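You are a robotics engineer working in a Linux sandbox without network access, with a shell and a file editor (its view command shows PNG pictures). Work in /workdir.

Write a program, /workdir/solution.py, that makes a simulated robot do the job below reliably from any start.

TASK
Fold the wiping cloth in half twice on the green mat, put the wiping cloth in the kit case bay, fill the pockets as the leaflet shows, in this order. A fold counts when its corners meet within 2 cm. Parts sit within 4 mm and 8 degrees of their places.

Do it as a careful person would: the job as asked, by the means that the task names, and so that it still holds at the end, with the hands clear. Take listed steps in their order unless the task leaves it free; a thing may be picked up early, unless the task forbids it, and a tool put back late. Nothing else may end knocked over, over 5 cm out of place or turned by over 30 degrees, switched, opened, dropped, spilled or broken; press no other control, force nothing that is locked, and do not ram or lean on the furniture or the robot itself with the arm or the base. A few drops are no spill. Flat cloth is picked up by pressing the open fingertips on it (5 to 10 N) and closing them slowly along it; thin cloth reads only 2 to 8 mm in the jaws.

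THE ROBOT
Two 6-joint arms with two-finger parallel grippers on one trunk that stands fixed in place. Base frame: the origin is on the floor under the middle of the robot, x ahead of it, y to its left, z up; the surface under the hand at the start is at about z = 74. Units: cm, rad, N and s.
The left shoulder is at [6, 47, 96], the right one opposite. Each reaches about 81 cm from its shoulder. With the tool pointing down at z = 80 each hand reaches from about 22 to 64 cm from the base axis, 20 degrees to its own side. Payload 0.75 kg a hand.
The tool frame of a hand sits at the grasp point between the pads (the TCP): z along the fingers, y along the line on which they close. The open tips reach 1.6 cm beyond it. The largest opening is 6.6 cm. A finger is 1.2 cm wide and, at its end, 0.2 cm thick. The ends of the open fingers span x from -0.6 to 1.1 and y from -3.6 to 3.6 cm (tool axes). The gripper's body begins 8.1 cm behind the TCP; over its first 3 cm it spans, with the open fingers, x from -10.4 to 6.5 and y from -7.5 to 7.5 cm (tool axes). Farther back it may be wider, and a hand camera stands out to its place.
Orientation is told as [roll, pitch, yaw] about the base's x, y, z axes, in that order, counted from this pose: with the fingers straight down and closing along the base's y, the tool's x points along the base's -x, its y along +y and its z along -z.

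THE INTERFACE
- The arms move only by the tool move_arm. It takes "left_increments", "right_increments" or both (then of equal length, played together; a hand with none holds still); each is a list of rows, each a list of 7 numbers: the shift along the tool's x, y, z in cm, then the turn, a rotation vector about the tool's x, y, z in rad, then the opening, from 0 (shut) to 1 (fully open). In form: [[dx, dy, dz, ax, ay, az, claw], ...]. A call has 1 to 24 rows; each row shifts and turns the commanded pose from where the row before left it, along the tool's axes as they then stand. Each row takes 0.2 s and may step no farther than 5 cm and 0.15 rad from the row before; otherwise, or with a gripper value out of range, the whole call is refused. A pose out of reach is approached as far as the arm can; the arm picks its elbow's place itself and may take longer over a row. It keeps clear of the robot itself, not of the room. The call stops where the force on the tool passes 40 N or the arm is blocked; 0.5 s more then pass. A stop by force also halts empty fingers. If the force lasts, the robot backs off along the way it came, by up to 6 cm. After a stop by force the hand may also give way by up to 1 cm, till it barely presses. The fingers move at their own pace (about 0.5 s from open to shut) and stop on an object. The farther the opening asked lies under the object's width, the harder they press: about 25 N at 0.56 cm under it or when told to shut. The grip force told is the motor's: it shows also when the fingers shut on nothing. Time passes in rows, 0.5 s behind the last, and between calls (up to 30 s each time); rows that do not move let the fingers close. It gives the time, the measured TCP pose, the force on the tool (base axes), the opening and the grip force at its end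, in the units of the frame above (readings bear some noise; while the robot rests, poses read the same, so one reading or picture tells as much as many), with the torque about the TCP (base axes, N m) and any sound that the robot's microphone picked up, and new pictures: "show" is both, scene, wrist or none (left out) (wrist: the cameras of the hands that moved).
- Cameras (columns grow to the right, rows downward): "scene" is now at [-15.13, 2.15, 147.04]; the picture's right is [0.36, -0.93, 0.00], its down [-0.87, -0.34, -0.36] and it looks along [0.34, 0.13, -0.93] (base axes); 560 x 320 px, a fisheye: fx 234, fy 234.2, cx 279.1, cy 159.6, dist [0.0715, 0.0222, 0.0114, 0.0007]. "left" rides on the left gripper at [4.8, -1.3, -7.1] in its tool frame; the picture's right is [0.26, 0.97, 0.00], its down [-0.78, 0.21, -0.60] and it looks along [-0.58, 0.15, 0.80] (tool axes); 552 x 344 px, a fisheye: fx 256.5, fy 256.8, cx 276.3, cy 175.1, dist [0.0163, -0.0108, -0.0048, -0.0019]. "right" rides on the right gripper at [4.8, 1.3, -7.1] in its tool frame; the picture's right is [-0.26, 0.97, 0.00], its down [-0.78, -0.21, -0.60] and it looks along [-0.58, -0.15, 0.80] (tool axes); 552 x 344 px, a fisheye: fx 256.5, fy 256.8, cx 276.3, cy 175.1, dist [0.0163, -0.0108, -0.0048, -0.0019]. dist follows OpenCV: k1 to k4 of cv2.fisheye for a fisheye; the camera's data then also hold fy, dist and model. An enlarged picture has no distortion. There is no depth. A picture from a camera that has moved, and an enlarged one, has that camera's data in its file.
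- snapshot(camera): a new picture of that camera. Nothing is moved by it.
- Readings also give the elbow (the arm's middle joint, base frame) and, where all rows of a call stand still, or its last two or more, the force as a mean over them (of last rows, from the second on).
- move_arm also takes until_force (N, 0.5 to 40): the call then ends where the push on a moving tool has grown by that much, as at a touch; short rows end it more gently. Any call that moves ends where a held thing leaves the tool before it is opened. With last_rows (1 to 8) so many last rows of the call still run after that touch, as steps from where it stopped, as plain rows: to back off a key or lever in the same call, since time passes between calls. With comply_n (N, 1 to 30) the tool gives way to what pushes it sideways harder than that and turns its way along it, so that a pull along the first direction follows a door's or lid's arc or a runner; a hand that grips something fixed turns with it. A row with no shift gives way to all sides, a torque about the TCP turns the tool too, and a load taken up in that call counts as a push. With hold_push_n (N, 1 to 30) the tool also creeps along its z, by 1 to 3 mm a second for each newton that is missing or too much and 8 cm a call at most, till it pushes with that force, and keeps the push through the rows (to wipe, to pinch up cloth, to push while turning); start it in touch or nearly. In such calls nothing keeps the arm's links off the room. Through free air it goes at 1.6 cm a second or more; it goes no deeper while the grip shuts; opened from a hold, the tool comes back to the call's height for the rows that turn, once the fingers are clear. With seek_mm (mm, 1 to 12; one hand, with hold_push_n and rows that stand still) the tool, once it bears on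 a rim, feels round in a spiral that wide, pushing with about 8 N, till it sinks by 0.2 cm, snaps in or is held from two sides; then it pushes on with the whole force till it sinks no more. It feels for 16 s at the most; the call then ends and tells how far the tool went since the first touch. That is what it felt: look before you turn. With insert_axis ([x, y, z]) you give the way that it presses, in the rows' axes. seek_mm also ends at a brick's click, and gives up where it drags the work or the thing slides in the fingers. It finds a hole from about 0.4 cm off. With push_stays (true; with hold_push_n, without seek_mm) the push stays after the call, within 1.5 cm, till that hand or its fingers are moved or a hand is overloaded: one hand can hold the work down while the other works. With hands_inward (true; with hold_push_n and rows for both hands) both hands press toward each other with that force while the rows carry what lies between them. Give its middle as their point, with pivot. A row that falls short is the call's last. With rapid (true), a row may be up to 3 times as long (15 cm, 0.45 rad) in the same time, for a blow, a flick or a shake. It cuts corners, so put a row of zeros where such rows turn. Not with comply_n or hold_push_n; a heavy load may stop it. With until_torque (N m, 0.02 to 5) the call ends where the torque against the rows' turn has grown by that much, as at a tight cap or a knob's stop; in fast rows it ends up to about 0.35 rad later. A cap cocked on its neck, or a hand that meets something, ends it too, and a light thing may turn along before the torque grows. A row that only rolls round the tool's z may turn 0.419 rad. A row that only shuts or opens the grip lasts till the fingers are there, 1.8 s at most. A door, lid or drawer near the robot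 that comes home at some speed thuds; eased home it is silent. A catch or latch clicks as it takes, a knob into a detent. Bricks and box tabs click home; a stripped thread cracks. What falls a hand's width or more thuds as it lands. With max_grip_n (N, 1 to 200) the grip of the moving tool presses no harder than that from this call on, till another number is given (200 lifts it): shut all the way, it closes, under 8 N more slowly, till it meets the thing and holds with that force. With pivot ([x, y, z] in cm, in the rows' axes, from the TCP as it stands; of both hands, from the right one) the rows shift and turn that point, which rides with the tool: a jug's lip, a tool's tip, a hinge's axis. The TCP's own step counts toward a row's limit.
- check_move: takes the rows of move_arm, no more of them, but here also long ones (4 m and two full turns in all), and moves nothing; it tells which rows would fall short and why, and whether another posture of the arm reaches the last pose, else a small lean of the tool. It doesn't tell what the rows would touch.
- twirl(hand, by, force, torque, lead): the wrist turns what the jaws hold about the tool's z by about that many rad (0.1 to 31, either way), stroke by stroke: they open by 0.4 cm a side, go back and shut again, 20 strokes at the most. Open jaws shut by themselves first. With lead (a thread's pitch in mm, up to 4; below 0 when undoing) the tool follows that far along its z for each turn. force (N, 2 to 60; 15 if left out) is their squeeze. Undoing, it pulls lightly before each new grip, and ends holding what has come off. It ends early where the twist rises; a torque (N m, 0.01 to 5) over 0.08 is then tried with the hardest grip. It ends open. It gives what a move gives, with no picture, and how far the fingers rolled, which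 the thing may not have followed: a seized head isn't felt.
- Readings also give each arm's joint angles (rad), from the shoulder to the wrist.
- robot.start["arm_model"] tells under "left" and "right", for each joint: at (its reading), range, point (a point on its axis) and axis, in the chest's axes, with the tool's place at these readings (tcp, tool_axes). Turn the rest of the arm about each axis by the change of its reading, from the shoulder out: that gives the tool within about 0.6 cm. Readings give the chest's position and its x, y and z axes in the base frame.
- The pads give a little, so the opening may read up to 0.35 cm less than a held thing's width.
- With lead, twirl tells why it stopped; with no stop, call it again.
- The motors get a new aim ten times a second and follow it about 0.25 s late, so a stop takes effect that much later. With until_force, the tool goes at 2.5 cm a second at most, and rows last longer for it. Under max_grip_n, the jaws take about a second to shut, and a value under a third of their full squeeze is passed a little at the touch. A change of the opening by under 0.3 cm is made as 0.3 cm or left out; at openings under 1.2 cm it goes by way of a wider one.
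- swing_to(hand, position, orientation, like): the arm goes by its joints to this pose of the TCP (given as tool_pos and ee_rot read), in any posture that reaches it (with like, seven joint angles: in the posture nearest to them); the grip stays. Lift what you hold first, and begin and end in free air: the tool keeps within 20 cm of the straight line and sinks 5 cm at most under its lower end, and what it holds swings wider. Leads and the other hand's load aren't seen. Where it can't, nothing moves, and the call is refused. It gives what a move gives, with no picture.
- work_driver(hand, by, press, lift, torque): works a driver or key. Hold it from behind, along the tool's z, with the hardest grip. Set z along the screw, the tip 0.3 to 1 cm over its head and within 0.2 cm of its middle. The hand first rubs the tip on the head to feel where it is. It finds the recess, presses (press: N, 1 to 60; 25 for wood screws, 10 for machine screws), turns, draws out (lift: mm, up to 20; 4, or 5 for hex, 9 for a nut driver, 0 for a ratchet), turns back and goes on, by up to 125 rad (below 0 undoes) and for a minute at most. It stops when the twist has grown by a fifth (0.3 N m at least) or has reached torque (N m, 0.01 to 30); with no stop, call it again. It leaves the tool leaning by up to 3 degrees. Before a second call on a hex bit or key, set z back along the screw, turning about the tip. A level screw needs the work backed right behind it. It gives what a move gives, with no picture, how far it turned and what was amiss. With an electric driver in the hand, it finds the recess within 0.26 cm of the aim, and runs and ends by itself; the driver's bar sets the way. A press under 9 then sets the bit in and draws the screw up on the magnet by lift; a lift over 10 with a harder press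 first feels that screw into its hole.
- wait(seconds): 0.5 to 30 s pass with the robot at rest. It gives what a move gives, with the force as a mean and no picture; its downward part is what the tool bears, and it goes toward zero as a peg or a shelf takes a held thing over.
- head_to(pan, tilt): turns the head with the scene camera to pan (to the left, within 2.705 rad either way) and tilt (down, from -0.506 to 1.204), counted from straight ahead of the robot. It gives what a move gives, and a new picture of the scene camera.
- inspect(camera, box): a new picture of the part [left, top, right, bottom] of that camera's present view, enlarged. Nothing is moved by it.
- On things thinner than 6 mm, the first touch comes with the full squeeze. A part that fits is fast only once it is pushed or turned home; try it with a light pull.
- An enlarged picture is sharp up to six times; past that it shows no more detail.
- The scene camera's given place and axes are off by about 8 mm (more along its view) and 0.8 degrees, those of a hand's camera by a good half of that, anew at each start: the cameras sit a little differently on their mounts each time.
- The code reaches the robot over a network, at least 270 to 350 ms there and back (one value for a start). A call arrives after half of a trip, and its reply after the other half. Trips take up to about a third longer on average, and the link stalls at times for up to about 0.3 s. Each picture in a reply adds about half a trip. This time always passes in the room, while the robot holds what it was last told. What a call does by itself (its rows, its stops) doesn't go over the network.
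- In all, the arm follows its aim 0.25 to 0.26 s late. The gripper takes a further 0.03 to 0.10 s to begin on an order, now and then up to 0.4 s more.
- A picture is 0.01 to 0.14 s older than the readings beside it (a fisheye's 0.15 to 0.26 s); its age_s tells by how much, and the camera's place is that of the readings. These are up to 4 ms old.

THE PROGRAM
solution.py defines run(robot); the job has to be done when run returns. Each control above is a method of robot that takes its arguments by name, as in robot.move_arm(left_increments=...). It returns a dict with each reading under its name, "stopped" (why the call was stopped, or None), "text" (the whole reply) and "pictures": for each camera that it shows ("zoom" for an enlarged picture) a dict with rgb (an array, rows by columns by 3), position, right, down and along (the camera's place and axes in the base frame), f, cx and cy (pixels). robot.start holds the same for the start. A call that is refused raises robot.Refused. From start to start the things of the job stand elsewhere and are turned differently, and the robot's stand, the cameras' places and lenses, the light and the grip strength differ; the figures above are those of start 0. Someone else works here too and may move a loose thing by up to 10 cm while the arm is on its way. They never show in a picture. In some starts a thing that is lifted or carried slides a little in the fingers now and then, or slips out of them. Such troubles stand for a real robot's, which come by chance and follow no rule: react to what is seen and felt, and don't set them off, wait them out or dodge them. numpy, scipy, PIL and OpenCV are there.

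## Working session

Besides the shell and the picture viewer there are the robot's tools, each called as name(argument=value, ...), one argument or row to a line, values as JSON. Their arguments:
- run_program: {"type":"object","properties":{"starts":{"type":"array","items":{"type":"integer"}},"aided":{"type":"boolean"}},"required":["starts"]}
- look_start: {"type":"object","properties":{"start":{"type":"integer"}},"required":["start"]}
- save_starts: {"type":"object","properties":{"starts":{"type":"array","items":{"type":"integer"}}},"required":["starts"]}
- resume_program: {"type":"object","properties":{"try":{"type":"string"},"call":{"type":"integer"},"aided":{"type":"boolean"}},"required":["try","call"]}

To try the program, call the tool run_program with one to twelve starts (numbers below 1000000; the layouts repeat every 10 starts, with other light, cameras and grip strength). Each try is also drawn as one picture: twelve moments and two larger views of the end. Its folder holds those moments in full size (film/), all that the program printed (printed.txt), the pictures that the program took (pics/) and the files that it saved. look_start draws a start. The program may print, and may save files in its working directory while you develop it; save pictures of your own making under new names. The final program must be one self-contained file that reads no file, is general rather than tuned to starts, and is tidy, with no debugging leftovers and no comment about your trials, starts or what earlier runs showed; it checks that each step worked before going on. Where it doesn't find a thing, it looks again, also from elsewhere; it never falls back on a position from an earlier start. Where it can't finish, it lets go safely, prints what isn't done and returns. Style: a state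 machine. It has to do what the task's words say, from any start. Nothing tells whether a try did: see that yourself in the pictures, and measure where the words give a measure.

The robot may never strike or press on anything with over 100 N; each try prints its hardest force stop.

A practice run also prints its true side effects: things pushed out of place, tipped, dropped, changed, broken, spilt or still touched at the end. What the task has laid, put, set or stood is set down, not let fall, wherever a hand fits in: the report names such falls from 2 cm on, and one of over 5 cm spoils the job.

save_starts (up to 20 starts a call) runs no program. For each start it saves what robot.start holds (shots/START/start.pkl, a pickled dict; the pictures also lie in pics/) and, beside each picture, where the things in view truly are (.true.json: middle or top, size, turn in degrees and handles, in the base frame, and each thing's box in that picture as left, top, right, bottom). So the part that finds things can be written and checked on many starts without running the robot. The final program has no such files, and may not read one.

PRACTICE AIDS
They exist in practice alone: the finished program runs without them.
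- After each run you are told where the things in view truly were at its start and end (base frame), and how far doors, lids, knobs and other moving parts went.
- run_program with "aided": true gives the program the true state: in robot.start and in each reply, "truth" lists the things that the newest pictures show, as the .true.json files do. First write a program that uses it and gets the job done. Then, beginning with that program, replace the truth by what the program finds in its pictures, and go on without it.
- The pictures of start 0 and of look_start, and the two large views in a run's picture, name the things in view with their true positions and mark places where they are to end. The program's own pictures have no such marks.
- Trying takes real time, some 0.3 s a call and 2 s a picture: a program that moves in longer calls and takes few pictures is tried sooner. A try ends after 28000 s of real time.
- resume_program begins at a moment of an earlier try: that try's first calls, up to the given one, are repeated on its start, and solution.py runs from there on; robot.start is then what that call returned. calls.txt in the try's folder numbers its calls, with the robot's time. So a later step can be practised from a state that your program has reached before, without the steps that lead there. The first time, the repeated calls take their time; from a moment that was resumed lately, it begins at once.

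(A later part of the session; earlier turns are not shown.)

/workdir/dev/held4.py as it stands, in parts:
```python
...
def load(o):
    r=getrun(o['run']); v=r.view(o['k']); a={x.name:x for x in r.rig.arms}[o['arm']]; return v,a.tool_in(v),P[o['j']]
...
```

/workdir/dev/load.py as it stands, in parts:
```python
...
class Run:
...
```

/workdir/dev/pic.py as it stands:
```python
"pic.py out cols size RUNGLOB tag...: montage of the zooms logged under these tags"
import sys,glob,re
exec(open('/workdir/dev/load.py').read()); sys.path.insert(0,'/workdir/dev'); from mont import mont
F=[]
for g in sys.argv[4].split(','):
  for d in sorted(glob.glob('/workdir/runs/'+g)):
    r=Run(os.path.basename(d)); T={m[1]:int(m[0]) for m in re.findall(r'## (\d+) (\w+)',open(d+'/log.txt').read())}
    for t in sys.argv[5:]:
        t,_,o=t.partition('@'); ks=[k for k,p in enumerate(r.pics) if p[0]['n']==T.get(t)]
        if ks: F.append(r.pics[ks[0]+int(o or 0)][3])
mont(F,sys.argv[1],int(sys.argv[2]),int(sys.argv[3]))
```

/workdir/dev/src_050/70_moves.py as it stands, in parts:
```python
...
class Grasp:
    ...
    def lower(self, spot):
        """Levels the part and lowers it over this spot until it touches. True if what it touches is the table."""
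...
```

run_program(
  starts=[1010,1014,1000,1001,1002,1003,1004,1005,1006,1007,1008,1009],
  aided=false,
)

```text
start 1010: the program ran to its end; ended at 1247 s after 653 calls; force stops 0; side effects: kit swabs on the floor; picture: runs/050_start1010/film.png
truly, at the start (base frame, cm): wiping cloth middle [48.6, 9.9, 74.1], its own corners [[30.6, 25.3, 74.1], [33.3, -6.9, 74.1], [65.5, -4.9, 74.1], [62.9, 27.3, 74.1]], 100% lying open; green mat top [48.5, 10.0, 74.0], turned -90.0 degrees; kit case bay top [52.5, -25.8, 74.4], turned 86.0 degrees; kit case middle [46.6, -25.3, 76.0], turned 86.0 degrees; air duster can middle [72.6, 31.2, 78.8], turned -16.0 degrees; swab tube middle [32.3, 37.9, 78.2], turned -21.0 degrees; solvent bottle middle [58.7, 54.7, 78.2], turned -72.0 degrees; grease stick middle [49.1, 57.6, 77.7], turned 135.0 degrees; wipes box middle [37.7, 56.0, 76.9], turned -66.0 degrees; ferrule cleaner middle [59.5, 42.1, 78.0], turned 2.0 degrees; eye loupe middle [31.7, 58.3, 76.5], turned 137.0 degrees; dust cap pot middle [51.2, 33.6, 76.5], turned 147.0 degrees
truly, at the end (base frame, cm): wiping cloth middle [52.3, -27.0, 75.0], its own corners [[59.1, -19.9, 74.5], [60.2, -19.5, 74.9], [60.2, -18.2, 74.9], [59.6, -20.5, 74.5]], 29% lying open; green mat top [48.5, 10.0, 74.0], turned -90.0 degrees; kit case bay top [52.5, -26.2, 74.4], turned 85.0 degrees; kit case middle [46.7, -25.7, 76.0], turned 85.0 degrees; air duster can middle [33.6, -33.6, 80.0], turned -53.0 degrees; swab tube middle [64.0, -56.5, 1.2], turned 53.0 degrees; solvent bottle middle [34.7, -21.4, 79.4], turned -121.0 degrees; grease stick middle [35.1, -15.4, 78.9], turned 96.0 degrees; wipes box middle [39.0, -34.0, 78.1], turned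 85.0 degrees; ferrule cleaner middle [39.4, -27.9, 79.2], turned -92.0 degrees; eye loupe middle [39.9, -22.0, 77.7], turned -18.0 degrees; dust cap pot middle [40.5, -16.0, 77.7], turned 55.0 degrees; black coax jumper middle [34.1, -49.0, 74.3]; black coax plug middle [42.7, -51.4, 74.7], turned 85.0 degrees; aerial board middle [40.0, -75.0, 76.1], turned -90.0 degrees; black coax plug middle [42.7, -46.6, 74.7], turned 86.0 degrees
stage_part: the dust cap pot is not where it was seen
The job is done.

start 1014: the program ran to its end; ended at 1220 s after 623 calls; force stops 0; side effects: none; picture: runs/050_start1014/film.png
truly, at the start (base frame, cm): wiping cloth middle [47.5, 5.6, 74.1], its own corners [[28.6, 19.7, 74.1], [33.4, -12.2, 74.1], [65.4, -8.0, 74.4], [60.6, 23.9, 74.1]], 100% lying open; green mat top [43.5, 5.0, 74.0], turned -90.0 degrees; kit case bay top [45.4, -33.8, 74.4], turned 98.0 degrees; kit case middle [39.5, -34.6, 76.0], turned 98.0 degrees; air duster can middle [30.9, 41.7, 78.8], turned 116.0 degrees; swab tube middle [68.8, 23.4, 78.2], turned -51.0 degrees; solvent bottle middle [59.4, 37.6, 78.2], turned 132.0 degrees; grease stick middle [23.5, 36.2, 77.7], turned 58.0 degrees; wipes box middle [29.0, 33.7, 76.9], turned -107.0 degrees; ferrule cleaner middle [35.6, 28.7, 78.0], turned -95.0 degrees; eye loupe middle [44.8, 30.7, 76.5], turned 34.0 degrees; dust cap pot middle [52.9, 41.4, 76.5], turned 78.0 degrees
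truly, at the end (base frame, cm): wiping cloth middle [44.5, -34.0, 75.0], its own corners [[51.2, -25.8, 74.5], [51.4, -26.2, 75.1], [51.3, -24.4, 74.6], [51.6, -27.1, 74.7]], 27% lying open; green mat top [43.5, 5.0, 74.0], turned -90.0 degrees; kit case bay top [45.3, -33.6, 74.4], turned 97.0 degrees; kit case middle [39.4, -34.3, 76.0], turned 97.0 degrees; air duster can middle [28.3, -44.8, 80.0], turned -58.0 degrees; swab tube middle [27.5, -38.7, 79.4], turned -65.0 degrees; solvent bottle middle [26.7, -32.6, 79.4], turned 122.0 degrees; grease stick middle [26.0, -26.6, 78.9], turned 33.0 degrees; wipes box middle [33.6, -44.1, 78.1], turned 98.0 degrees; ferrule cleaner middle [32.8, -37.9, 79.2], turned -170.0 degrees; eye loupe middle [32.1, -32.0, 77.7], turned -47.0 degrees; dust cap pot middle [31.3, -25.9, 77.7], turned -22.0 degrees; black coax jumper middle [29.1, -54.0, 74.3]; black coax plug middle [37.7, -56.4, 74.7], turned 85.0 degrees; black coax plug middle [37.7, -51.6, 74.7], turned 86.0 degrees; yellow coax plug middle [45.3, -56.4, 74.7], turned -91.0 degrees
The job is done.

start 1000: the program ran to its end; ended at 1217 s after 635 calls; force stops 0; side effects: none; picture: runs/050_start1000/film.png
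truly, at the start (base frame, cm): wiping cloth middle [48.6, 9.9, 74.1], its own corners [[30.6, 25.3, 74.1], [33.3, -6.9, 74.1], [65.5, -4.9, 74.1], [62.9, 27.3, 74.1]], 100% lying open; green mat top [48.5, 10.0, 74.0], turned -90.0 degrees; kit case bay top [52.5, -25.8, 74.4], turned 86.0 degrees; kit case middle [46.6, -25.3, 76.0], turned 86.0 degrees; air duster can middle [72.6, 31.2, 78.8], turned -16.0 degrees; swab tube middle [32.3, 37.9, 78.2], turned -21.0 degrees; solvent bottle middle [58.7, 54.7, 78.2], turned -72.0 degrees; grease stick middle [49.1, 57.6, 77.7], turned 135.0 degrees; wipes box middle [37.7, 56.0, 76.9], turned -66.0 degrees; ferrule cleaner middle [59.5, 42.1, 78.0], turned 2.0 degrees; eye loupe middle [31.7, 58.3, 76.5], turned 137.0 degrees; dust cap pot middle [51.2, 33.6, 76.5], turned 147.0 degrees; leaflet middle [77.6, -9.1, 87.3], turned -85.0 degrees
truly, at the end (base frame, cm): wiping cloth middle [51.6, -24.5, 75.1], its own corners [[58.9, -16.3, 74.5], [59.7, -18.1, 75.0], [59.6, -16.3, 74.7], [59.0, -18.0, 74.6]], 27% lying open; green mat top [48.5, 10.0, 74.0], turned -90.0 degrees; kit case bay top [52.9, -25.1, 74.4], turned 86.0 degrees; kit case middle [47.0, -24.8, 76.0], turned 86.0 degrees; air duster can middle [34.0, -32.9, 80.0], turned -75.0 degrees; swab tube middle [34.5, -26.8, 79.4], turned -49.0 degrees; solvent bottle middle [34.8, -20.8, 79.4], turned -115.0 degrees; grease stick middle [35.2, -14.7, 78.9], turned 116.0 degrees; wipes box middle [39.5, -33.2, 78.1], turned 86.0 degrees; ferrule cleaner middle [39.9, -27.0, 79.2], turned -87.0 degrees; eye loupe middle [40.3, -21.1, 77.7], turned 5.0 degrees; dust cap pot middle [40.6, -15.1, 77.7], turned 45.0 degrees; black coax jumper middle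 [34.1, -49.0, 74.3]; black coax plug middle [42.7, -51.4, 74.7], turned 85.0 degrees; aerial board middle [40.0, -75.0, 76.1], turned -90.0 degrees; black coax plug middle [42.7, -46.6, 74.7], turned 86.0 degrees
The job is done.

start 1001: the program ran to its end; ended at 1244 s after 635 calls; force stops 0; side effects: none; picture: runs/050_start1001/film.png
truly, at the start (base frame, cm): wiping cloth middle [48.6, -0.1, 74.1], its own corners [[30.6, 15.3, 74.1], [33.2, -16.9, 74.1], [65.5, -14.9, 74.1], [62.9, 17.3, 74.1]], 100% lying open; green mat top [48.5, 0.0, 74.0], turned -90.0 degrees; kit case bay top [41.4, -34.6, 74.4], turned -110.0 degrees; kit case middle [46.9, -36.6, 76.0], turned -110.0 degrees; air duster can middle [58.2, 45.7, 78.8], turned 67.0 degrees; swab tube middle [27.6, 26.1, 78.2], turned 11.0 degrees; solvent bottle middle [38.5, 38.1, 78.2], turned -166.0 degrees; grease stick middle [49.1, 36.4, 77.7], turned -159.0 degrees; wipes box middle [48.0, 29.0, 76.9], turned 17.0 degrees; ferrule cleaner middle [68.4, 27.1, 78.0], turned -70.0 degrees; eye loupe middle [55.3, 38.1, 76.5], turned -148.0 degrees; dust cap pot middle [63.0, 27.1, 76.5], turned -57.0 degrees
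truly, at the end (base frame, cm): wiping cloth middle [39.8, -35.1, 75.2], its own corners [[48.2, -29.5, 74.5], [49.5, -31.1, 75.1], [49.8, -29.2, 74.8], [48.2, -30.1, 74.7]], 27% lying open; green mat top [48.5, 0.0, 74.0], turned -90.0 degrees; kit case bay top [41.5, -35.1, 74.4], turned -111.0 degrees; kit case middle [47.0, -37.2, 76.0], turned -111.0 degrees; air duster can middle [61.8, -33.3, 80.0], turned -31.0 degrees; swab tube middle [59.6, -39.1, 79.4], turned 16.0 degrees; solvent bottle middle [57.5, -44.6, 79.4], turned 168.0 degrees; grease stick middle [55.3, -50.2, 78.9], turned 114.0 degrees; wipes box middle [56.8, -31.2, 78.1], turned -111.0 degrees; ferrule cleaner middle [54.6, -37.0, 79.2], turned 176.0 degrees; eye loupe middle [52.4, -42.7, 77.7], turned 87.0 degrees; dust cap pot middle [50.3, -48.3, 77.7], turned -152.0 degrees; black coax jumper middle [34.1, -59.0, 74.3]; black coax plug middle [42.7, -61.4, 74.7], turned 85.0 degrees; black coax plug middle [42.7, -56.6, 74.7], turned 86.0 degrees; yellow coax plug middle [50.3, -61.4, 74.7], turned -91.0 degrees
stage_part: the eye loupe is not where it was seen
The job is done.

start 1002: the program ran to its end; ended at 1253 s after 637 calls; force stops 0; side effects: none; picture: runs/050_start1002/film.png
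truly, at the start (base frame, cm): wiping cloth middle [46.5, 2.5, 74.1], its own corners [[28.0, 17.2, 74.1], [31.8, -14.9, 74.1], [63.9, -11.7, 74.1], [60.1, 20.4, 74.1]], 100% lying open; green mat top [48.5, 0.0, 74.0], turned -90.0 degrees; kit case bay top [45.9, -32.8, 74.4], turned -87.0 degrees; kit case middle [51.8, -32.4, 76.0], turned -87.0 degrees; air duster can middle [33.8, 42.9, 78.8], turned 108.0 degrees; swab tube middle [44.9, 26.8, 78.2], turned 20.0 degrees; solvent bottle middle [50.8, 31.5, 78.2], turned 27.0 degrees; grease stick middle [67.7, 42.3, 77.7], turned 81.0 degrees; wipes box middle [47.7, 41.3, 76.9], turned -134.0 degrees; ferrule cleaner middle [68.7, 27.5, 78.0], turned 110.0 degrees; eye loupe middle [54.2, 44.1, 76.5], turned -32.0 degrees; dust cap pot middle [31.2, 31.9, 76.5], turned -146.0 degrees
truly, at the end (base frame, cm): wiping cloth middle [44.8, -32.8, 75.0], its own corners [[52.6, -24.8, 74.5], [52.6, -26.3, 75.1], [52.2, -24.5, 75.0], [52.6, -25.9, 74.6]], 26% lying open; green mat top [48.5, 0.0, 74.0], turned -90.0 degrees; kit case bay top [45.7, -32.5, 74.4], turned -87.0 degrees; kit case middle [51.6, -32.3, 76.0], turned -87.0 degrees; air duster can middle [63.7, -22.7, 80.0], turned 8.0 degrees; swab tube middle [64.0, -28.9, 79.4], turned -82.0 degrees; solvent bottle middle [64.3, -34.9, 79.4], turned -9.0 degrees; grease stick middle [64.5, -41.0, 78.9], turned 46.0 degrees; wipes box middle [58.3, -23.0, 78.1], turned 93.0 degrees; ferrule cleaner middle [58.6, -29.1, 79.2], turned 9.0 degrees; eye loupe middle [58.7, -35.1, 77.7], turned -138.0 degrees; dust cap pot middle [59.2, -41.1, 77.7], turned 137.0 degrees; black coax jumper middle [34.1, -59.0, 74.3]; black coax plug middle [42.7,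 -61.4, 74.7], turned 85.0 degrees; yellow coax plug middle [50.3, -61.4, 74.7], turned -91.0 degrees; yellow coax plug middle [50.3, -56.6, 74.7], turned -93.0 degrees
stage_part: the solvent bottle slipped from the fingers
The job is done.

start 1003: the program ran to its end; ended at 1360 s after 684 calls; force stops 0; side effects: none; picture: runs/050_start1003/film.png
truly, at the start (base frame, cm): wiping cloth middle [39.8, 6.1, 74.1], its own corners [[24.3, 23.9, 74.1], [22.4, -8.4, 74.1], [54.5, -10.9, 74.1], [56.5, 21.3, 74.1]], 100% lying open; green mat top [43.5, 5.0, 74.0], turned -90.0 degrees; kit case bay top [40.2, -36.2, 74.4], turned -89.0 degrees; kit case middle [46.1, -36.2, 76.0], turned -89.0 degrees; air duster can middle [51.9, 37.9, 78.8], turned -20.0 degrees; swab tube middle [30.0, 34.2, 78.2], turned 108.0 degrees; solvent bottle middle [65.4, 30.3, 78.2], turned 106.0 degrees; grease stick middle [59.5, 32.1, 77.7], turned -95.0 degrees; wipes box middle [35.9, 50.6, 76.9], turned -119.0 degrees; ferrule cleaner middle [23.8, 36.1, 78.0], turned 35.0 degrees; eye loupe middle [42.4, 40.3, 76.5], turned 45.0 degrees; dust cap pot middle [68.0, 43.3, 76.5], turned 7.0 degrees; leaflet middle [75.2, -14.9, 87.3], turned -94.0 degrees
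truly, at the end (base frame, cm): wiping cloth middle [39.5, -37.2, 75.0], its own corners [[46.6, -28.5, 74.5], [47.1, -30.1, 75.1], [46.7, -28.6, 75.0], [46.5, -29.4, 74.7]], 26% lying open; green mat top [43.5, 5.0, 74.0], turned -90.0 degrees; kit case bay top [40.8, -36.7, 74.4], turned -88.0 degrees; kit case middle [46.7, -36.5, 76.0], turned -88.0 degrees; air duster can middle [58.9, -27.1, 80.0], turned 35.0 degrees; swab tube middle [59.1, -33.3, 79.4], turned 83.0 degrees; solvent bottle middle [59.2, -39.3, 79.4], turned 61.0 degrees; grease stick middle [59.4, -45.3, 78.9], turned -98.0 degrees; wipes box middle [53.5, -27.4, 78.1], turned 92.0 degrees; ferrule cleaner middle [53.6, -33.5, 79.2], turned -68.0 degrees; eye loupe middle [53.8, -39.4, 77.7], turned -64.0 degrees; dust cap pot middle [54.1, -45.5, 77.7], turned -99.0 degrees; black coax jumper middle [29.1, -54.0, 74.3]; black coax plug middle [37.7, -56.4, 74.7], turned 85.0 degrees; black coax plug middle [37.7, -51.6, 74.7], turned 86.0 degrees; yellow coax plug middle [45.3, -56.4, 74.7], turned -91.0 degrees
seat_part: the air duster can slipped from the fingers
The job is done.

start 1004: the program ran to its end; ended at 1273 s after 626 calls; force stops 0; side effects: none; picture: runs/050_start1004/film.png
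truly, at the start (base frame, cm): wiping cloth middle [47.5, 5.6, 74.1], its own corners [[28.5, 19.8, 74.1], [33.4, -12.2, 74.1], [65.4, -8.0, 74.4], [60.6, 24.0, 74.1]], 100% lying open; green mat top [43.5, 5.0, 74.0], turned -90.0 degrees; kit case bay top [45.4, -33.8, 74.4], turned 98.0 degrees; kit case middle [39.6, -34.6, 76.0], turned 98.0 degrees; air duster can middle [30.9, 41.7, 78.8], turned 116.0 degrees; swab tube middle [68.7, 23.4, 78.2], turned -51.0 degrees; solvent bottle middle [59.3, 37.6, 78.2], turned 132.0 degrees; grease stick middle [23.5, 36.2, 77.7], turned 58.0 degrees; wipes box middle [29.0, 33.7, 76.9], turned -106.0 degrees; ferrule cleaner middle [35.6, 28.7, 78.0], turned -95.0 degrees; eye loupe middle [44.8, 30.7, 76.5], turned 34.0 degrees; dust cap pot middle [52.9, 41.4, 76.5], turned 78.0 degrees; leaflet middle [73.6, -22.4, 87.3], turned -92.0 degrees
truly, at the end (base frame, cm): wiping cloth middle [44.8, -34.1, 75.0], its own corners [[51.1, -24.9, 74.5], [51.0, -26.3, 75.2], [51.4, -24.8, 74.9], [51.5, -26.0, 74.6]], 26% lying open; green mat top [43.5, 5.0, 74.0], turned -90.0 degrees; kit case bay top [45.2, -33.5, 74.4], turned 98.0 degrees; kit case middle [39.4, -34.3, 76.0], turned 98.0 degrees; air duster can middle [28.4, -44.9, 80.0], turned -67.0 degrees; swab tube middle [27.5, -38.9, 79.4], turned -70.0 degrees; solvent bottle middle [26.7, -32.9, 79.4], turned 126.0 degrees; grease stick middle [25.9, -26.9, 78.9], turned 34.0 degrees; wipes box middle [33.8, -44.1, 78.1], turned 98.0 degrees; ferrule cleaner middle [32.9, -38.0, 79.2], turned -160.0 degrees; eye loupe middle [32.0, -32.2, 77.7], turned -59.0 degrees; dust cap pot middle [31.2, -26.2, 77.7], turned -5.0 degrees; black coax jumper middle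 [29.1, -54.0, 74.3]; black coax plug middle [37.7, -56.4, 74.7], turned 85.0 degrees; black coax plug middle [37.7, -51.6, 74.7], turned 86.0 degrees; yellow coax plug middle [45.3, -56.4, 74.7], turned -91.0 degrees
The job is done.

start 1005: the program ran to its end; ended at 1207 s after 630 calls; force stops 0; side effects: none; picture: runs/050_start1005/film.png
truly, at the start (base frame, cm): wiping cloth middle [51.0, 3.8, 74.1], its own corners [[34.1, 20.3, 74.1], [34.7, -12.0, 74.1], [67.0, -12.1, 74.1], [66.5, 20.2, 74.1]], 100% lying open; green mat top [48.5, 0.0, 74.0], turned -90.0 degrees; kit case bay top [45.5, -30.7, 74.4], turned -175.0 degrees; kit case middle [46.0, -36.6, 76.0], turned -175.0 degrees; air duster can middle [63.5, 35.5, 78.8], turned 47.0 degrees; swab tube middle [46.2, 27.2, 78.2], turned -122.0 degrees; solvent bottle middle [68.9, 28.1, 78.2], turned 156.0 degrees; grease stick middle [70.5, 36.6, 77.7], turned -84.0 degrees; wipes box middle [50.7, 36.4, 76.9], turned 174.0 degrees; ferrule cleaner middle [32.8, 40.3, 78.0], turned -67.0 degrees; eye loupe middle [73.7, 21.3, 76.5], turned -116.0 degrees; dust cap pot middle [35.2, 29.7, 76.5], turned 148.0 degrees
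truly, at the end (base frame, cm): wiping cloth middle [45.4, -31.1, 75.0], its own corners [[53.4, -24.0, 74.5], [53.0, -23.9, 75.1], [53.1, -22.4, 74.7], [53.4, -24.9, 74.7]], 27% lying open; green mat top [48.5, 0.0, 74.0], turned -90.0 degrees; kit case bay top [46.2, -31.0, 74.4], turned -176.0 degrees; kit case middle [46.6, -36.9, 76.0], turned -176.0 degrees; air duster can middle [56.6, -48.6, 80.0], turned -97.0 degrees; swab tube middle [50.4, -49.1, 79.4], turned 171.0 degrees; solvent bottle middle [44.5, -49.5, 79.4], turned 26.0 degrees; grease stick middle [38.4, -50.0, 78.9], turned 179.0 degrees; wipes box middle [56.2, -43.1, 78.1], turned 4.0 degrees; ferrule cleaner middle [50.0, -43.6, 79.2], turned 130.0 degrees; eye loupe middle [44.0, -44.1, 77.7], turned -4.0 degrees; dust cap pot middle [38.0, -44.5, 77.7], turned -8.0 degrees; black coax jumper middle [34.1, -59.0, 74.3]; black coax plug middle [42.7, -61.4, 74.7], turned 85.0 degrees; black coax plug middle [42.7, -56.6, 74.7], turned 86.0 degrees; yellow coax plug middle [50.3, -61.4, 74.7], turned -91.0 degrees
The job is done.

start 1006: the program ran to its end; ended at 1322 s after 652 calls; force stops 0; side effects: none; picture: runs/050_start1006/film.png
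truly, at the start (base frame, cm): wiping cloth middle [43.2, 8.7, 74.1], its own corners [[24.7, 23.4, 74.1], [28.5, -8.7, 74.1], [60.6, -5.5, 74.1], [56.8, 26.6, 74.1]], 100% lying open; green mat top [43.5, 5.0, 74.0], turned -90.0 degrees; kit case bay top [38.0, -32.7, 74.4], turned -91.0 degrees; kit case middle [43.9, -32.9, 76.0], turned -91.0 degrees; air duster can middle [29.5, 54.3, 78.8], turned -9.0 degrees; swab tube middle [46.2, 38.1, 78.2], turned -157.0 degrees; solvent bottle middle [63.3, 42.7, 78.2], turned -18.0 degrees; grease stick middle [50.5, 29.3, 77.7], turned -138.0 degrees; wipes box middle [54.2, 36.0, 76.9], turned -44.0 degrees; ferrule cleaner middle [27.6, 42.9, 78.0], turned -79.0 degrees; eye loupe middle [36.3, 33.0, 76.5], turned 168.0 degrees; dust cap pot middle [27.9, 32.9, 76.5], turned 120.0 degrees
truly, at the end (base frame, cm): wiping cloth middle [36.6, -33.3, 75.0], its own corners [[43.4, -24.5, 74.5], [43.7, -26.3, 75.2], [43.6, -24.5, 74.8], [43.7, -25.5, 74.6]], 27% lying open; green mat top [43.5, 5.0, 74.0], turned -90.0 degrees; kit case bay top [38.6, -33.1, 74.4], turned -92.0 degrees; kit case middle [44.5, -33.3, 76.0], turned -92.0 degrees; air duster can middle [57.2, -24.7, 80.0], turned -98.0 degrees; swab tube middle [57.1, -30.9, 79.4], turned -130.0 degrees; solvent bottle middle [56.9, -36.8, 79.4], turned -59.0 degrees; grease stick middle [56.7, -42.9, 78.9], turned 115.0 degrees; wipes box middle [51.7, -24.6, 78.1], turned -92.0 degrees; ferrule cleaner middle [51.7, -30.7, 79.2], turned 179.0 degrees; eye loupe middle [51.3, -36.8, 77.7], turned 88.0 degrees; dust cap pot middle [51.3, -42.7, 77.7], turned 25.0 degrees; black coax jumper middle [29.1, -54.0, 74.3]; black coax plug middle [37.7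, -56.4, 74.7], turned 85.0 degrees; black coax plug middle [37.7, -51.6, 74.7], turned 86.0 degrees; yellow coax plug middle [45.3, -56.4, 74.7], turned -91.0 degrees
The job is done.

start 1007: the program ran to its end; ended at 346 s after 196 calls; force stops 0; side effects: none; picture: runs/050_start1007/film.png
truly, at the start (base frame, cm): wiping cloth middle [43.6, 4.9, 74.1], its own corners [[25.6, 20.4, 74.1], [28.3, -11.9, 74.1], [60.5, -9.9, 74.1], [57.9, 22.3, 74.1]], 100% lying open; green mat top [43.5, 5.0, 74.0], turned -90.0 degrees; kit case bay top [32.6, -28.8, 74.4], turned -83.0 degrees; kit case middle [38.5, -28.1, 76.0], turned -83.0 degrees; air duster can middle [67.7, 31.7, 78.8], turned 178.0 degrees; swab tube middle [55.0, 39.2, 78.2], turned 94.0 degrees; solvent bottle middle [62.0, 41.6, 78.2], turned -97.0 degrees; grease stick middle [45.6, 43.5, 77.7], turned -135.0 degrees; wipes box middle [23.9, 32.2, 76.9], turned 119.0 degrees; ferrule cleaner middle [22.7, 38.9, 78.0], turned 66.0 degrees; eye loupe middle [36.2, 40.8, 76.5], turned 111.0 degrees; dust cap pot middle [40.3, 29.4, 76.5], turned 153.0 degrees
truly, at the end (base frame, cm): wiping cloth middle [46.0, 10.5, 74.4], its own corners [[62.6, 3.6, 74.1], [34.6, 2.2, 74.1], [33.7, 1.7, 74.1], [61.6, 3.0, 74.2]], 49% lying open; green mat top [43.5, 5.0, 74.0], turned -90.0 degrees; kit case bay top [32.6, -28.8, 74.4], turned -83.0 degrees; kit case middle [38.5, -28.1, 76.0], turned -83.0 degrees; air duster can middle [67.7, 31.7, 78.8], turned 178.0 degrees; swab tube middle [55.0, 39.2, 78.2], turned 94.0 degrees; solvent bottle middle [62.0, 41.6, 78.2], turned -97.0 degrees; grease stick middle [45.6, 43.5, 77.7], turned -135.0 degrees; wipes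 box middle [23.9, 32.2, 76.9], turned 119.0 degrees; ferrule cleaner middle [22.7, 38.9, 78.0], turned 66.0 degrees; eye loupe middle [36.2, 40.8, 76.5], turned 111.0 degrees; dust cap pot middle [40.3, 29.4, 76.5], turned 153.0 degrees; black coax plug middle [37.7, -51.6, 74.7], turned 86.0 degrees; yellow coax plug middle [45.3, -51.6, 74.7], turned -93.0 degrees; black coax jumper middle [29.1, -54.0, 74.3]; black coax plug middle [37.7, -56.4, 74.7], turned 85.0 degrees
fold_second: the cloth's lower layer does not lift
fold_second: the cloth's lower layer does not lift
fold_second: the cloth's lower layer does not lift
fold_second: the cloth's lower layer does not lift
Not done: fold the cloth twice; put the cloth in the bay; seat the air duster can; seat the swab tube; seat the solvent bottle; seat the grease stick; seat the wipes box; seat the ferrule cleaner; seat the eye loupe; seat the dust cap pot

start 1008: the program ran to its end; ended at 1300 s after 644 calls; force stops 0; side effects: none; picture: runs/050_start1008/film.png
truly, at the start (base frame, cm): wiping cloth middle [48.6, -0.1, 74.1], its own corners [[30.6, 15.4, 74.1], [33.3, -16.9, 74.1], [65.5, -14.9, 74.1], [62.9, 17.3, 74.1]], 100% lying open; green mat top [48.5, 0.0, 74.0], turned -90.0 degrees; kit case bay top [41.8, -32.9, 74.4], turned -96.0 degrees; kit case middle [47.6, -33.5, 76.0], turned -96.0 degrees; air duster can middle [44.8, 29.6, 78.8], turned 157.0 degrees; swab tube middle [57.2, 37.9, 78.2], turned 38.0 degrees; solvent bottle middle [71.9, 23.9, 78.2], turned -29.0 degrees; grease stick middle [65.0, 27.1, 77.7], turned -102.0 degrees; wipes box middle [45.1, 46.9, 76.9], turned 16.0 degrees; ferrule cleaner middle [29.2, 33.0, 78.0], turned -178.0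 degrees; eye loupe middle [36.5, 38.9, 76.5], turned -155.0 degrees; dust cap pot middle [29.9, 27.2, 76.5], turned 41.0 degrees
truly, at the end (base frame, cm): wiping cloth middle [41.5, -34.6, 75.0], its own corners [[50.6, -28.8, 74.5], [50.9, -30.4, 75.1], [51.4, -28.9, 74.9], [50.6, -29.6, 74.7]], 27% lying open; green mat top [48.5, 0.0, 74.0], turned -90.0 degrees; kit case bay top [41.7, -34.6, 74.4], turned -96.0 degrees; kit case middle [47.5, -35.2, 76.0], turned -96.0 degrees; air duster can middle [60.9, -27.6, 80.0], turned 97.0 degrees; swab tube middle [60.3, -33.8, 79.4], turned 19.0 degrees; solvent bottle middle [59.6, -39.7, 79.4], turned -25.0 degrees; grease stick middle [58.9, -45.8, 78.9], turned -109.0 degrees; wipes box middle [55.6, -27.0, 78.1], turned -96.0 degrees; ferrule cleaner middle [54.9, -33.2, 79.2], turned 143.0 degrees; eye loupe middle [54.1, -39.1, 77.7], turned 125.0 degrees; dust cap pot middle [53.4, -45.0, 77.7], turned -43.0 degrees; black coax jumper middle [34.1, -59.0, 74.3]; black coax plug middle [42.7, -61.4, 74.7], turned 85.0 degrees; black coax plug middle [42.7, -56.6, 74.7], turned 86.0 degrees; yellow coax plug middle [50.3, -61.4, 74.7], turned -91.0 degrees
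The job is done.

start 1009: the program ran to its end; ended at 1294 s after 652 calls; force stops 0; side effects: none; picture: runs/050_start1009/film.png
truly, at the start (base frame, cm): wiping cloth middle [44.6, -0.9, 74.1], its own corners [[30.2, 17.8, 74.1], [26.3, -14.3, 74.1], [58.3, -18.8, 74.1], [62.2, 13.3, 74.1]], 100% lying open; green mat top [48.5, 0.0, 74.0], turned -90.0 degrees; kit case bay top [42.6, -38.0, 74.4], turned -76.0 degrees; kit case middle [48.4, -36.5, 76.0], turned -76.0 degrees; air duster can middle [40.0, 27.9, 78.8], turned 179.0 degrees; swab tube middle [34.0, 39.7, 78.2], turned -139.0 degrees; solvent bottle middle [31.2, 33.3, 78.2], turned 16.0 degrees; grease stick middle [50.8, 37.9, 77.7], turned -91.0 degrees; wipes box middle [58.6, 46.1, 76.9], turned -178.0 degrees; ferrule cleaner middle [54.2, 30.2, 78.0], turned -49.0 degrees; eye loupe middle [75.5, 21.2, 76.5], turned -29.0 degrees; dust cap pot middle [40.5, 35.8, 76.5], turned -48.0 degrees
truly, at the end (base frame, cm): wiping cloth middle [41.7, -38.3, 75.0], its own corners [[48.2, -29.2, 74.5], [48.0, -30.6, 75.1], [48.1, -29.1, 74.9], [48.4, -30.1, 74.6]], 27% lying open; green mat top [48.5, 0.0, 74.0], turned -90.0 degrees; kit case bay top [42.0, -38.7, 74.4], turned -78.0 degrees; kit case middle [47.7, -37.5, 76.0], turned -78.0 degrees; air duster can middle [58.0, -25.9, 80.0], turned 157.0 degrees; swab tube middle [59.4, -32.1, 79.4], turned 100.0 degrees; solvent bottle middle [60.6, -37.9, 79.4], turned -143.0 degrees; grease stick middle [61.9, -43.9, 78.9], turned -149.0 degrees; wipes box middle [52.7, -27.1, 78.1], turned 102.0 degrees; ferrule cleaner middle [54.0, -33.1, 79.2], turned -138.0 degrees; eye loupe middle [55.4,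 -39.1, 77.7], turned -174.0 degrees; dust cap pot middle [56.6, -44.9, 77.7], turned -170.0 degrees; black coax jumper middle [34.1, -59.0, 74.3]; black coax plug middle [42.7, -61.4, 74.7], turned 85.0 degrees; black coax plug middle [42.7, -56.6, 74.7], turned 86.0 degrees; yellow coax plug middle [50.3, -61.4, 74.7], turned -91.0 degrees
stage_part: the dust cap pot is not where it was seen
The job is done.
```

```bash
cd /workdir; cat dev/pairs.py; python3 dev/pairs.py '049*' | cut -c1-220; sed -n '/STATE stage_part.*swab/,/STATE stage_part.*solvent/p' runs/050_start1010/log.txt | cut -c1-150; grep FINAL runs/050*/log.txt
```

```text
exec(open('/workdir/dev/load.py').read())
import ast
T={}
for d in sorted(glob.glob('/workdir/runs/'+sys.argv[1]),key=lambda d:int(d.split('start')[1])):
    L=open(d+'/log.txt').read().split('\n'); D={}; Y={}
    for i,l in enumerate(L):
        m=re.match(r'## (\d+) (\S+) (\[\[.*?\]\]) (\S+) (\S+)',l)
        if m: D[m[2]]=np.array(ast.literal_eval(m[3]))
        if m and m[2] in('fold2','twisted'): Y[m[2]]=float(re.search(r'yaw (\S+)',L[i+1])[1]) if 'yaw' in L[i+1] else 0
    if 'bay' not in D or 'rim3' not in D: continue
    s=d[-4:]
    for t in ('fold1','turned','fold2','twisted','bay'):
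        if t not in D: continue
        C=D[t]
        if t in('fold1','turned'): a=unit(at(C[[0,3]].mean(0)-C[[1,2]].mean(0),0))
        elif t=='fold2': a=toward(Y[t])
        elif t=='twisted': a=toward(Y[t]+np.pi/2)
        else: a=-unit(at(D['in3'].mean(0)-D['rim3'].mean(0),0))
        f=lambda v:np.array([v@a,-v@left_of(a)])
        row=[*f(C[3]-C[0]),*f(C[2]-C[1])]+([*f(C[[1,2]].mean(0)-C[[0,3]].mean(0)),norm(C[:,None]-C[None]).max()] if t not in('fold1','turned') else [])
        T.setdefault(t,[]).append(row)
        if t in('turned','fold2','bay'): s+=' |'+t+' '+' '.join('%4.1f'%v for v in row)
    print(s)
print('3-0 (ahead,out) 2-1 (ahead,out) off (ahead,out) max')
for t,v in T.items(): print('%-8s'%t,np.mean(v,0),np.std(v,0))
t360 |turned -0.9  0.5 -0.8  0.3 |fold2 -0.9  0.6  1.0  0.4  0.2  0.5  1.3 |bay -1.0  0.4  1.3  0.5  0.5  0.3  1.7
t371 |turned -1.7  2.0 -1.8 -0.2 |fold2 -1.7  2.1  1.7 -0.3 -0.4  0.1  2.7 |bay -1.9  1.7  1.9 -0.3 -0.8  0.1  3.0
t382 |turned  0.6 -3.0  0.7  0.3 |fold2  0.4 -3.0 -0.5 -0.1 -0.2  0.7  3.0 |bay  0.5 -3.1  0.1  0.0 -0.4  0.6  3.1
t393 |turned -0.9  0.3 -0.8  0.3 |fold2 -0.5  0.0  0.5  0.7 -0.5  0.1  1.2 |bay -0.1 -0.4  1.5  0.3 -1.0  0.0  1.9
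t404 |turned -1.3  0.5 -1.3  0.5 |fold2 -1.3  0.5  1.3  0.4  0.6  0.5  2.0 |bay -1.4  0.2  1.4  0.5  0.6  0.2  2.1
t426 |turned -0.8  0.4 -0.7  0.3 |fold2 -0.8  0.3  0.9  0.4  0.1  0.3  1.1 |bay -0.9  0.2  1.8 -0.0 -0.2  0.4  1.8
t437 |turned -1.0  0.4 -0.8  0.3 |fold2 -0.9  0.4  0.9  0.4 -0.1  0.5  1.3 |bay -1.0  0.2  1.5  0.2 -0.0  0.6  1.6
t448 |turned  1.1 -3.3  1.2  0.2 |fold2  1.0 -3.4 -1.1  0.6 -0.3  0.9  3.5 |bay  0.5 -3.4 -0.6  0.3 -0.4  0.8  3.5
t459 |turned -0.6  0.1 -0.5  0.6 |fold2 -0.5  0.0  0.5  0.8  0.5  0.5  1.3 |bay -0.4 -0.0  1.0  0.3  0.7  0.9  1.7
t464 |turned -1.3  0.5 -1.5  0.3 |fold2 -1.2  0.4  1.2 -0.1  0.0  0.3  1.4 |bay -1.3  0.1  1.5  0.1 -0.5  0.2  2.1
t476 |turned -0.5 -2.3 -1.1  0.2 |fold2 -0.9 -1.4  0.8  0.5 -0.7  0.9  1.9 |bay -1.0 -1.5  1.2  0.5 -1.2  1.0  2.4
3-0 (ahead,out) 2-1 (ahead,out) off (ahead,out) max
fold1    [-0.54 -0.49 -0.35  0.36] [0.83 1.65 0.75 0.16]
turned   [-0.66 -0.36 -0.68  0.28] [0.79 1.61 0.85 0.18]
fold2    [-0.67 -0.31  0.65  0.34 -0.07  0.46  1.88] [0.74 1.55 0.78 0.35 0.38 0.27 0.79]
twisted  [-0.67 -0.33  0.71  0.35 -0.08  0.45  1.92] [0.77 1.55 0.8  0.36 0.38 0.29 0.79]
bay      [-0.73 -0.5   1.15  0.22 -0.26  0.47  2.25] [0.74 1.49 0.71 0.23 0.61 0.32 0.62]
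STATE stage_part 237 swab tube
## 239 sight1 0.72 0.91 [0.01 0.08 0.07]
## 241 sight1 0.7 0.86 [-0.02 -0.01  0.09]
   gap 2.24 2.4 [0.04 0.06 0.03]
## 247 held1
   held [12.5 10. ] [0.02 0.18 6.53] [0.04 0.18 0.16] [0.3  0.91 1.53]
## 249 held1
   held [12.3  9.8] [0.02 0.17 6.53] [ 0.01 -0.01 -0.  ] [0.18 0.08 0.48]
   down [-0.14  0.05  0.11] [ 0.09  0.28 -0.03]
STATE seat_part 258 swab tube
## 263 sight1 0.81 0.9 [-0.2   0.03  0.22]
## 265 sight1 0.82 0.77 [ 0.    0.01 -0.09]
   gap 2.24 2.4 [0.06 0.03 0.13]
## 272 held1
   held [11.3  9.2] [0.02 0.21 6.41] [0.08 0.21 0.14] [-0.55  1.28 -1.14]
## 274 pocket1 0.91 [-0.1   0.07  0.  ] miss [-0.06  1.04  5.01]
## 277 held1
   held [10.7  8.2] [0.03 0.21 6.42] [ 0.01 -0.    0.02] [-0.1   0.09 -0.77]
## 277 pocket1 0.86 [-0.03  0.01 -0.02] miss [-0.19  0.5   3.1 ]
   centre 0.9 [-0.17 -0.01 -0.  ] 0.78
   centre 0.6 [-0.11 -0.09 -0.  ] 0.52
## 281 held1
   held [11.8  9.3] [0.05 0.22 6.38] [ 0.02  0.01 -0.04] [ 0.01 -0.2  -1.38]
## 281 pocket1 0.87 [ 0.01 -0.03  0.07] miss [-0.17 -0.11  0.5 ]
   centre 0.45 [ 0.1  -0.02 -0.  ] 0.41
   centre 0.35 [ 0.16  0.03 -0.  ] 0.42
   centre 0.25 [ 0.3   0.14 -0.  ] 0.44
   centre 0.15 [-0.02 -0.01 -0.  ] 0.08
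   centre -0.8 [ 0.04  0.03 -0.  ] -0.68
   push 5 {} [ 0.05  0.01 -0.  ] -2.25 [1.  1.2 1.9]
## 288 held1
   held [8.5 6.4] [0.39 0.18 6.37] [ 0.34 -0.04 -0.01] [0.5  2.9  0.82]
   in [ 0.06 -0.22 -0.  ] -2.25
STATE choose_part 292 swab tube
STATE stage_part 294 solvent bottle
runs/050_start1000/log.txt:FINAL [0.52 0.57 0.62 0.54 0.42 0.54 0.57 0.44]
runs/050_start1001/log.txt:FINAL [0.44 0.46 0.65 0.5  0.48 0.61 0.63 0.49]
runs/050_start1002/log.txt:FINAL [0.49 0.54 0.66 0.5  0.47 0.59 0.61 0.52]
runs/050_start1003/log.txt:FINAL [0.5  0.53 0.64 0.54 0.5  0.57 0.62 0.49]
runs/050_start1004/log.txt:FINAL [0.47 0.53 0.59 0.5  0.47 0.52 0.63 0.54]
runs/050_start1005/log.txt:FINAL [0.47 0.49 0.62 0.54 0.47 0.54 0.6  0.53]
runs/050_start1006/log.txt:FINAL [0.48 0.5  0.63 0.53 0.49 0.58 0.62 0.53]
runs/050_start1008/log.txt:FINAL [0.46 0.42 0.6  0.54 0.47 0.56 0.63 0.49]
runs/050_start1009/log.txt:FINAL [0.51 0.53 0.62 0.54 0.51 0.54 0.62 0.5 ]
runs/050_start1010/log.txt:FINAL [0.54 0.23 0.62 0.56 0.4  0.51 0.55 0.44]
runs/050_start1014/log.txt:FINAL [0.45 0.53 0.56 0.51 0.47 0.47 0.63 0.54]
```

```bash
cd /workdir; grep -v FLAP runs/050_start1007/log.txt | cut -c1-150 | head -70; grep -h MOUTH runs/050_start10{10,14,00,01,02,03,04,05,06,08,09}/log.txt | tr '\n' ' '; python3 dev/pic.py view/a.png 4 440 '050_start1007' fold1 turned arch mouth0 mouth1 mouth3
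```

```text
STATE calibrate 0 
mat [43.35  5.18  0.29] 0.39 0.71 rise 0.05 dq [0.27 0.06 0.42 0.3  0.08 0.8 ] [ 0.98  0.21 -0.27 -2.36 -0.62 -1.95]
STATE assess_cloth 24 
## 27 start
seen [42.91  5.  ] 33.8 33.0 0.93 yaw 0.06
STATE fold_first 27 
## 35 lift1
## 40 laid1
STATE assess_cloth 44 
## 46 fold1
MISS1 [0. 0.] [0. 0.] seen [42.01  7.45] 33.7 16.3 0.90 yaw -0.03
STATE align_strip 46 
STATE assess_cloth 55 
## 57 turned
MISS1 [0. 0.] [0. 0.] seen [42.83 10.  ] 33.4 16.7 0.91 yaw -0.01
STATE fold_second 57 
## 72 arch
## 76 mouth0
MOUTH [2.5 3.2 0.4]
## 78 mouth1
MOUTH [2.9 3.4 0.6]
## 80 mouth2
MOUTH [3.6 2.9 0.8]
## 82 mouth3
MOUTH [4.1 2.7 0.9]
TROUBLE fold_second the cloth's lower layer does not lift
STATE recover 83 
STATE assess_cloth 87 
## 89 fold2
MISS2 [[0.0, 0.0, -74.0], [0.0, 0.0, -74.0], [0.0, 0.0, -74.0], [0.0, 0.0, -74.0]] pairs [0. 0. 0. 0.] diag [0. 0.] max 0.0 off [0. 0. 0.] seen [43.22
STATE fold_second 89 
## 104 arch
## 108 mouth0
MOUTH [2.6 2.6 0.9]
## 110 mouth1
MOUTH [3.1 2.4 0.4]
## 112 mouth2
MOUTH [3.6 2.3 0.3]
## 114 mouth3
MOUTH [4.2 2.3 0.3]
TROUBLE fold_second the cloth's lower layer does not lift
STATE recover 115 
STATE assess_cloth 119 
## 121 fold2
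MISS2 [[0.0, 0.0, -74.0], [0.0, 0.0, -74.0], [0.0, 0.0, -74.0], [0.0, 0.0, -74.0]] pairs [0. 0. 0. 0.] diag [0. 0.] max 0.0 off [0. 0. 0.] seen [43.26
STATE fold_second 121 
## 136 arch
## 140 mouth0
MOUTH [2.4 2.  0.6]
## 142 mouth1
MOUTH [2.9 2.  0.6]
## 144 mouth2
MOUTH [3.5 2.  0.6]
## 146 mouth3
MOUTH [4.1 2.1 0.6]
TROUBLE fold_second the cloth's lower layer does not lift
STATE recover 147 
STATE assess_cloth 151 
## 153 fold2
MISS2 [[0.0, 0.0, -74.0], [0.0, 0.0, -74.0], [0.0, 0.0, -74.0], [0.0, 0.0, -74.0]] pairs [0. 0. 0. 0.] diag [0. 0.] max 0.0 off [0. 0. 0.] seen [45.25
STATE align_strip 153 
STATE assess_cloth 162 
## 164 fold2
MISS2 [[0.0, 0.0, -74.0], [0.0, 0.0, -74.0], [0.0, 0.0, -74.0], [0.0, 0.0, -74.0]] pairs [0. 0. 0. 0.] diag [0. 0.] max 0.0 off [0. 0. 0.] seen [43.91
STATE fold_second 164 
## 179 arch
## 183 mouth0
MOUTH [2.4 2.4 0.7]
## 185 mouth1
MOUTH [3.  2.1 0.8]
MOUTH [2.5 3.8 0.9] MOUTH [3.  3.6 1. ] MOUTH [3.6 3.5 1.3] MOUTH [2.5 3.4 1.4] MOUTH [2.5 2.4 1.9] MOUTH [1.9 3.6 1.6] MOUTH [2.4 5.2 2.1] MOUTH [2.4 2.3 2.3] MOUTH [2.2 3.8 1.1] MOUTH [2.4 5.8 1.8] MOUTH [2.3 5.3 2.1] MOUTH [2.3 3.2 2.4] MOUTH [2.3 2.7 3.5] 
```

View /workdir/view/a.png

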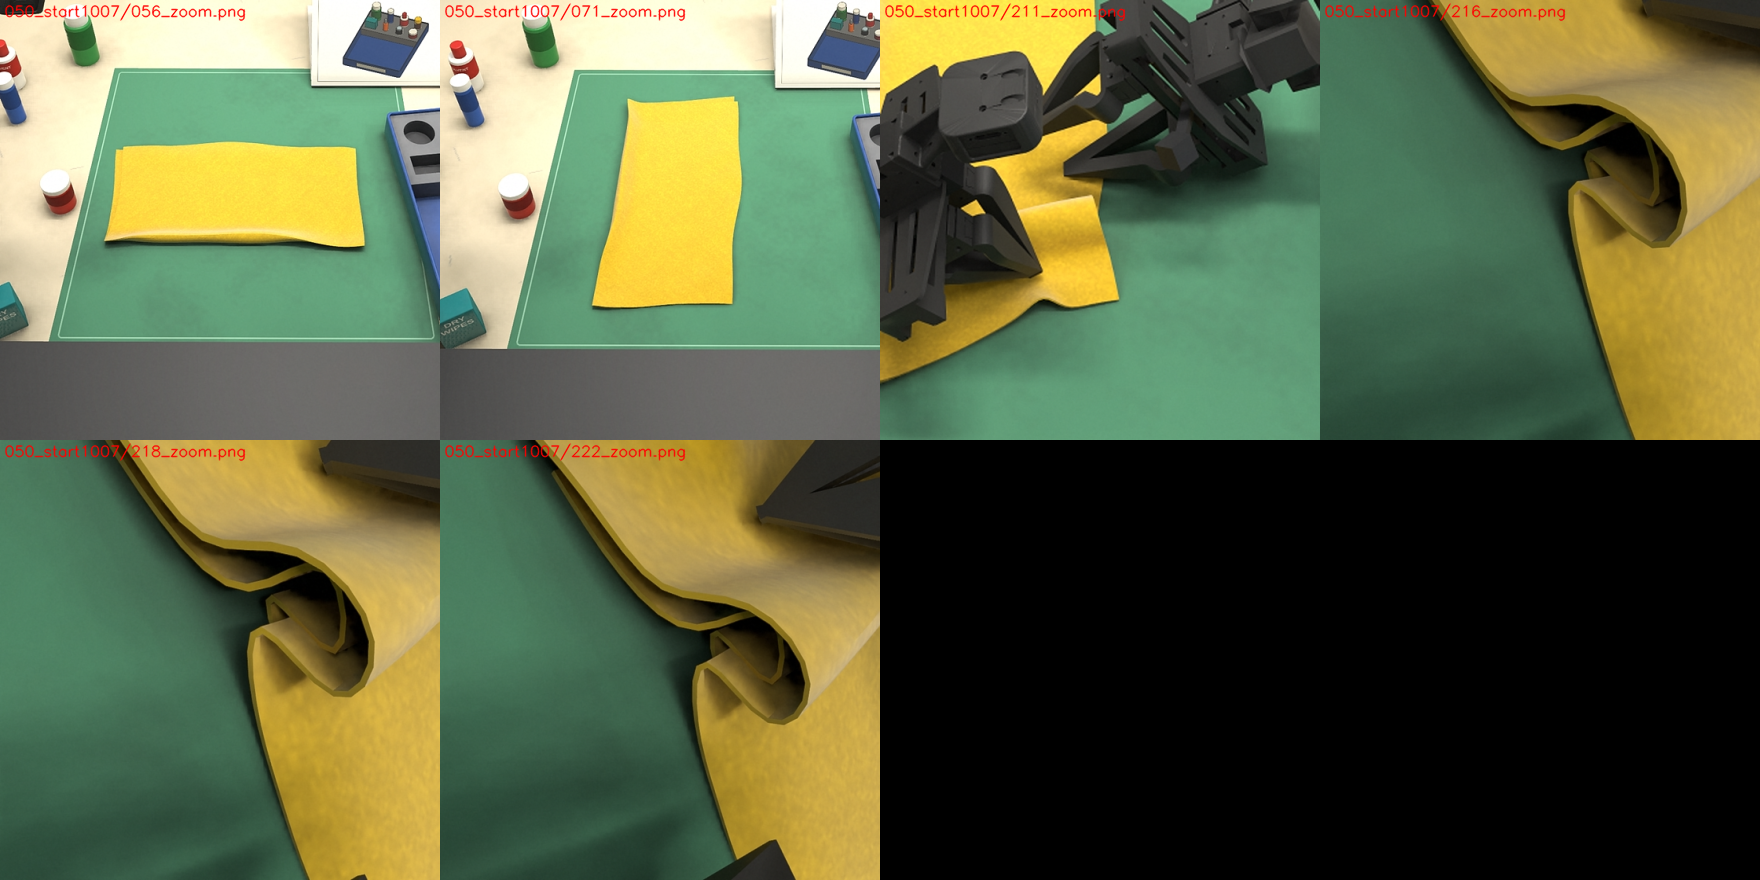

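```bash
cd /workdir; cat dev/seq.py; python3 dev/seq.py view/b.png 4 440 050_start1010 286-300; sed -n 280,296p runs/050_start1010/calls.txt | cut -c1-200; python3 - <<'E'
exec(open('/workdir/dev/load.py').read())
r=Run('050_start1010')
for e in r.log[284:294]:
    if 'right_tool_pos' in e['r']: print(e['n'],e['name'],e['r']['right_tool_pos'],e['r']['right_finger_gap'],e['r']['right_force'],[l for l in e['r']['text'].split('\n') if 'sound' in l.lower() or 'heard' in l.lower()], len(e['kw'].get('right_increments',[])))
E
```

```text
"seq.py out cols size run n0 n1 [every]: pictures of calls n0..n1 with the believed held part drawn"
exec(open('/workdir/dev/load.py').read())
out,cols,size,name=sys.argv[1],int(sys.argv[2]),int(sys.argv[3]),sys.argv[4]; want=sys.argv[5:]
r=Run(name); ims=[]
def ok(n): return any((int(w.split('-')[0])<=n<=int(w.split('-')[-1])) for w in want)
for k,(e,c,p,f) in enumerate(r.pics):
    if ok(e['n']): ims.append(label(cv2.imread(f),'%d %s'%(e['n'],e['kw'].get('camera',e['name']))))
sq=[]
for i in ims:
    h,w=i.shape[:2]; s=size/max(h,w); sq.append(cv2.resize(i,(int(w*s),int(h*s)),interpolation=cv2.INTER_AREA))
grid(sq,cols,out)
280 508.5 s move_arm
281 508.8 s inspect
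282 510.5 s move_arm
283 511.9 s move_arm
284 513.3 s move_arm
285 514.9 s move_arm
286 516.9 s move_arm
287 519.4 s move_arm
288 519.6 s inspect
289 522.1 s move_arm
290 524.1 s move_arm
291 525.3 s move_arm
292 530.2 s move_arm
293 532.1 s head_to
294 532.5 s inspect
295 538.6 s move_arm
296 538.9 s inspect
285 move_arm [34.34, -27.2, 83.93] 2.24 [1.4, 0.3, 1.9] [] 4
286 move_arm [34.38, -27.16, 83.17] 2.24 [0.0, 0.8, 1.7] [] 6
287 move_arm [34.37, -27.16, 81.6] 2.24 [1.0, 1.2, 1.9] [] 8
289 move_arm [34.33, -27.19, 81.39] 3.64 [0.8, -0.1, 0.9] [] 3
290 move_arm [33.85, -27.7, 86.1] 3.64 [-1.8, 0.0, -3.5] [] 6
291 move_arm [34.27, -27.73, 93.53] 3.64 [0.3, 0.1, -3.0] [] 2
292 move_arm [26.1, -60.06, 102.38] 3.64 [4.0, -2.5, 1.1] ['heard: thud, thud, thud'] 20
293 head_to [26.0, -60.13, 102.38] 3.64 [3.1, -1.3, 0.5] [] 0
```

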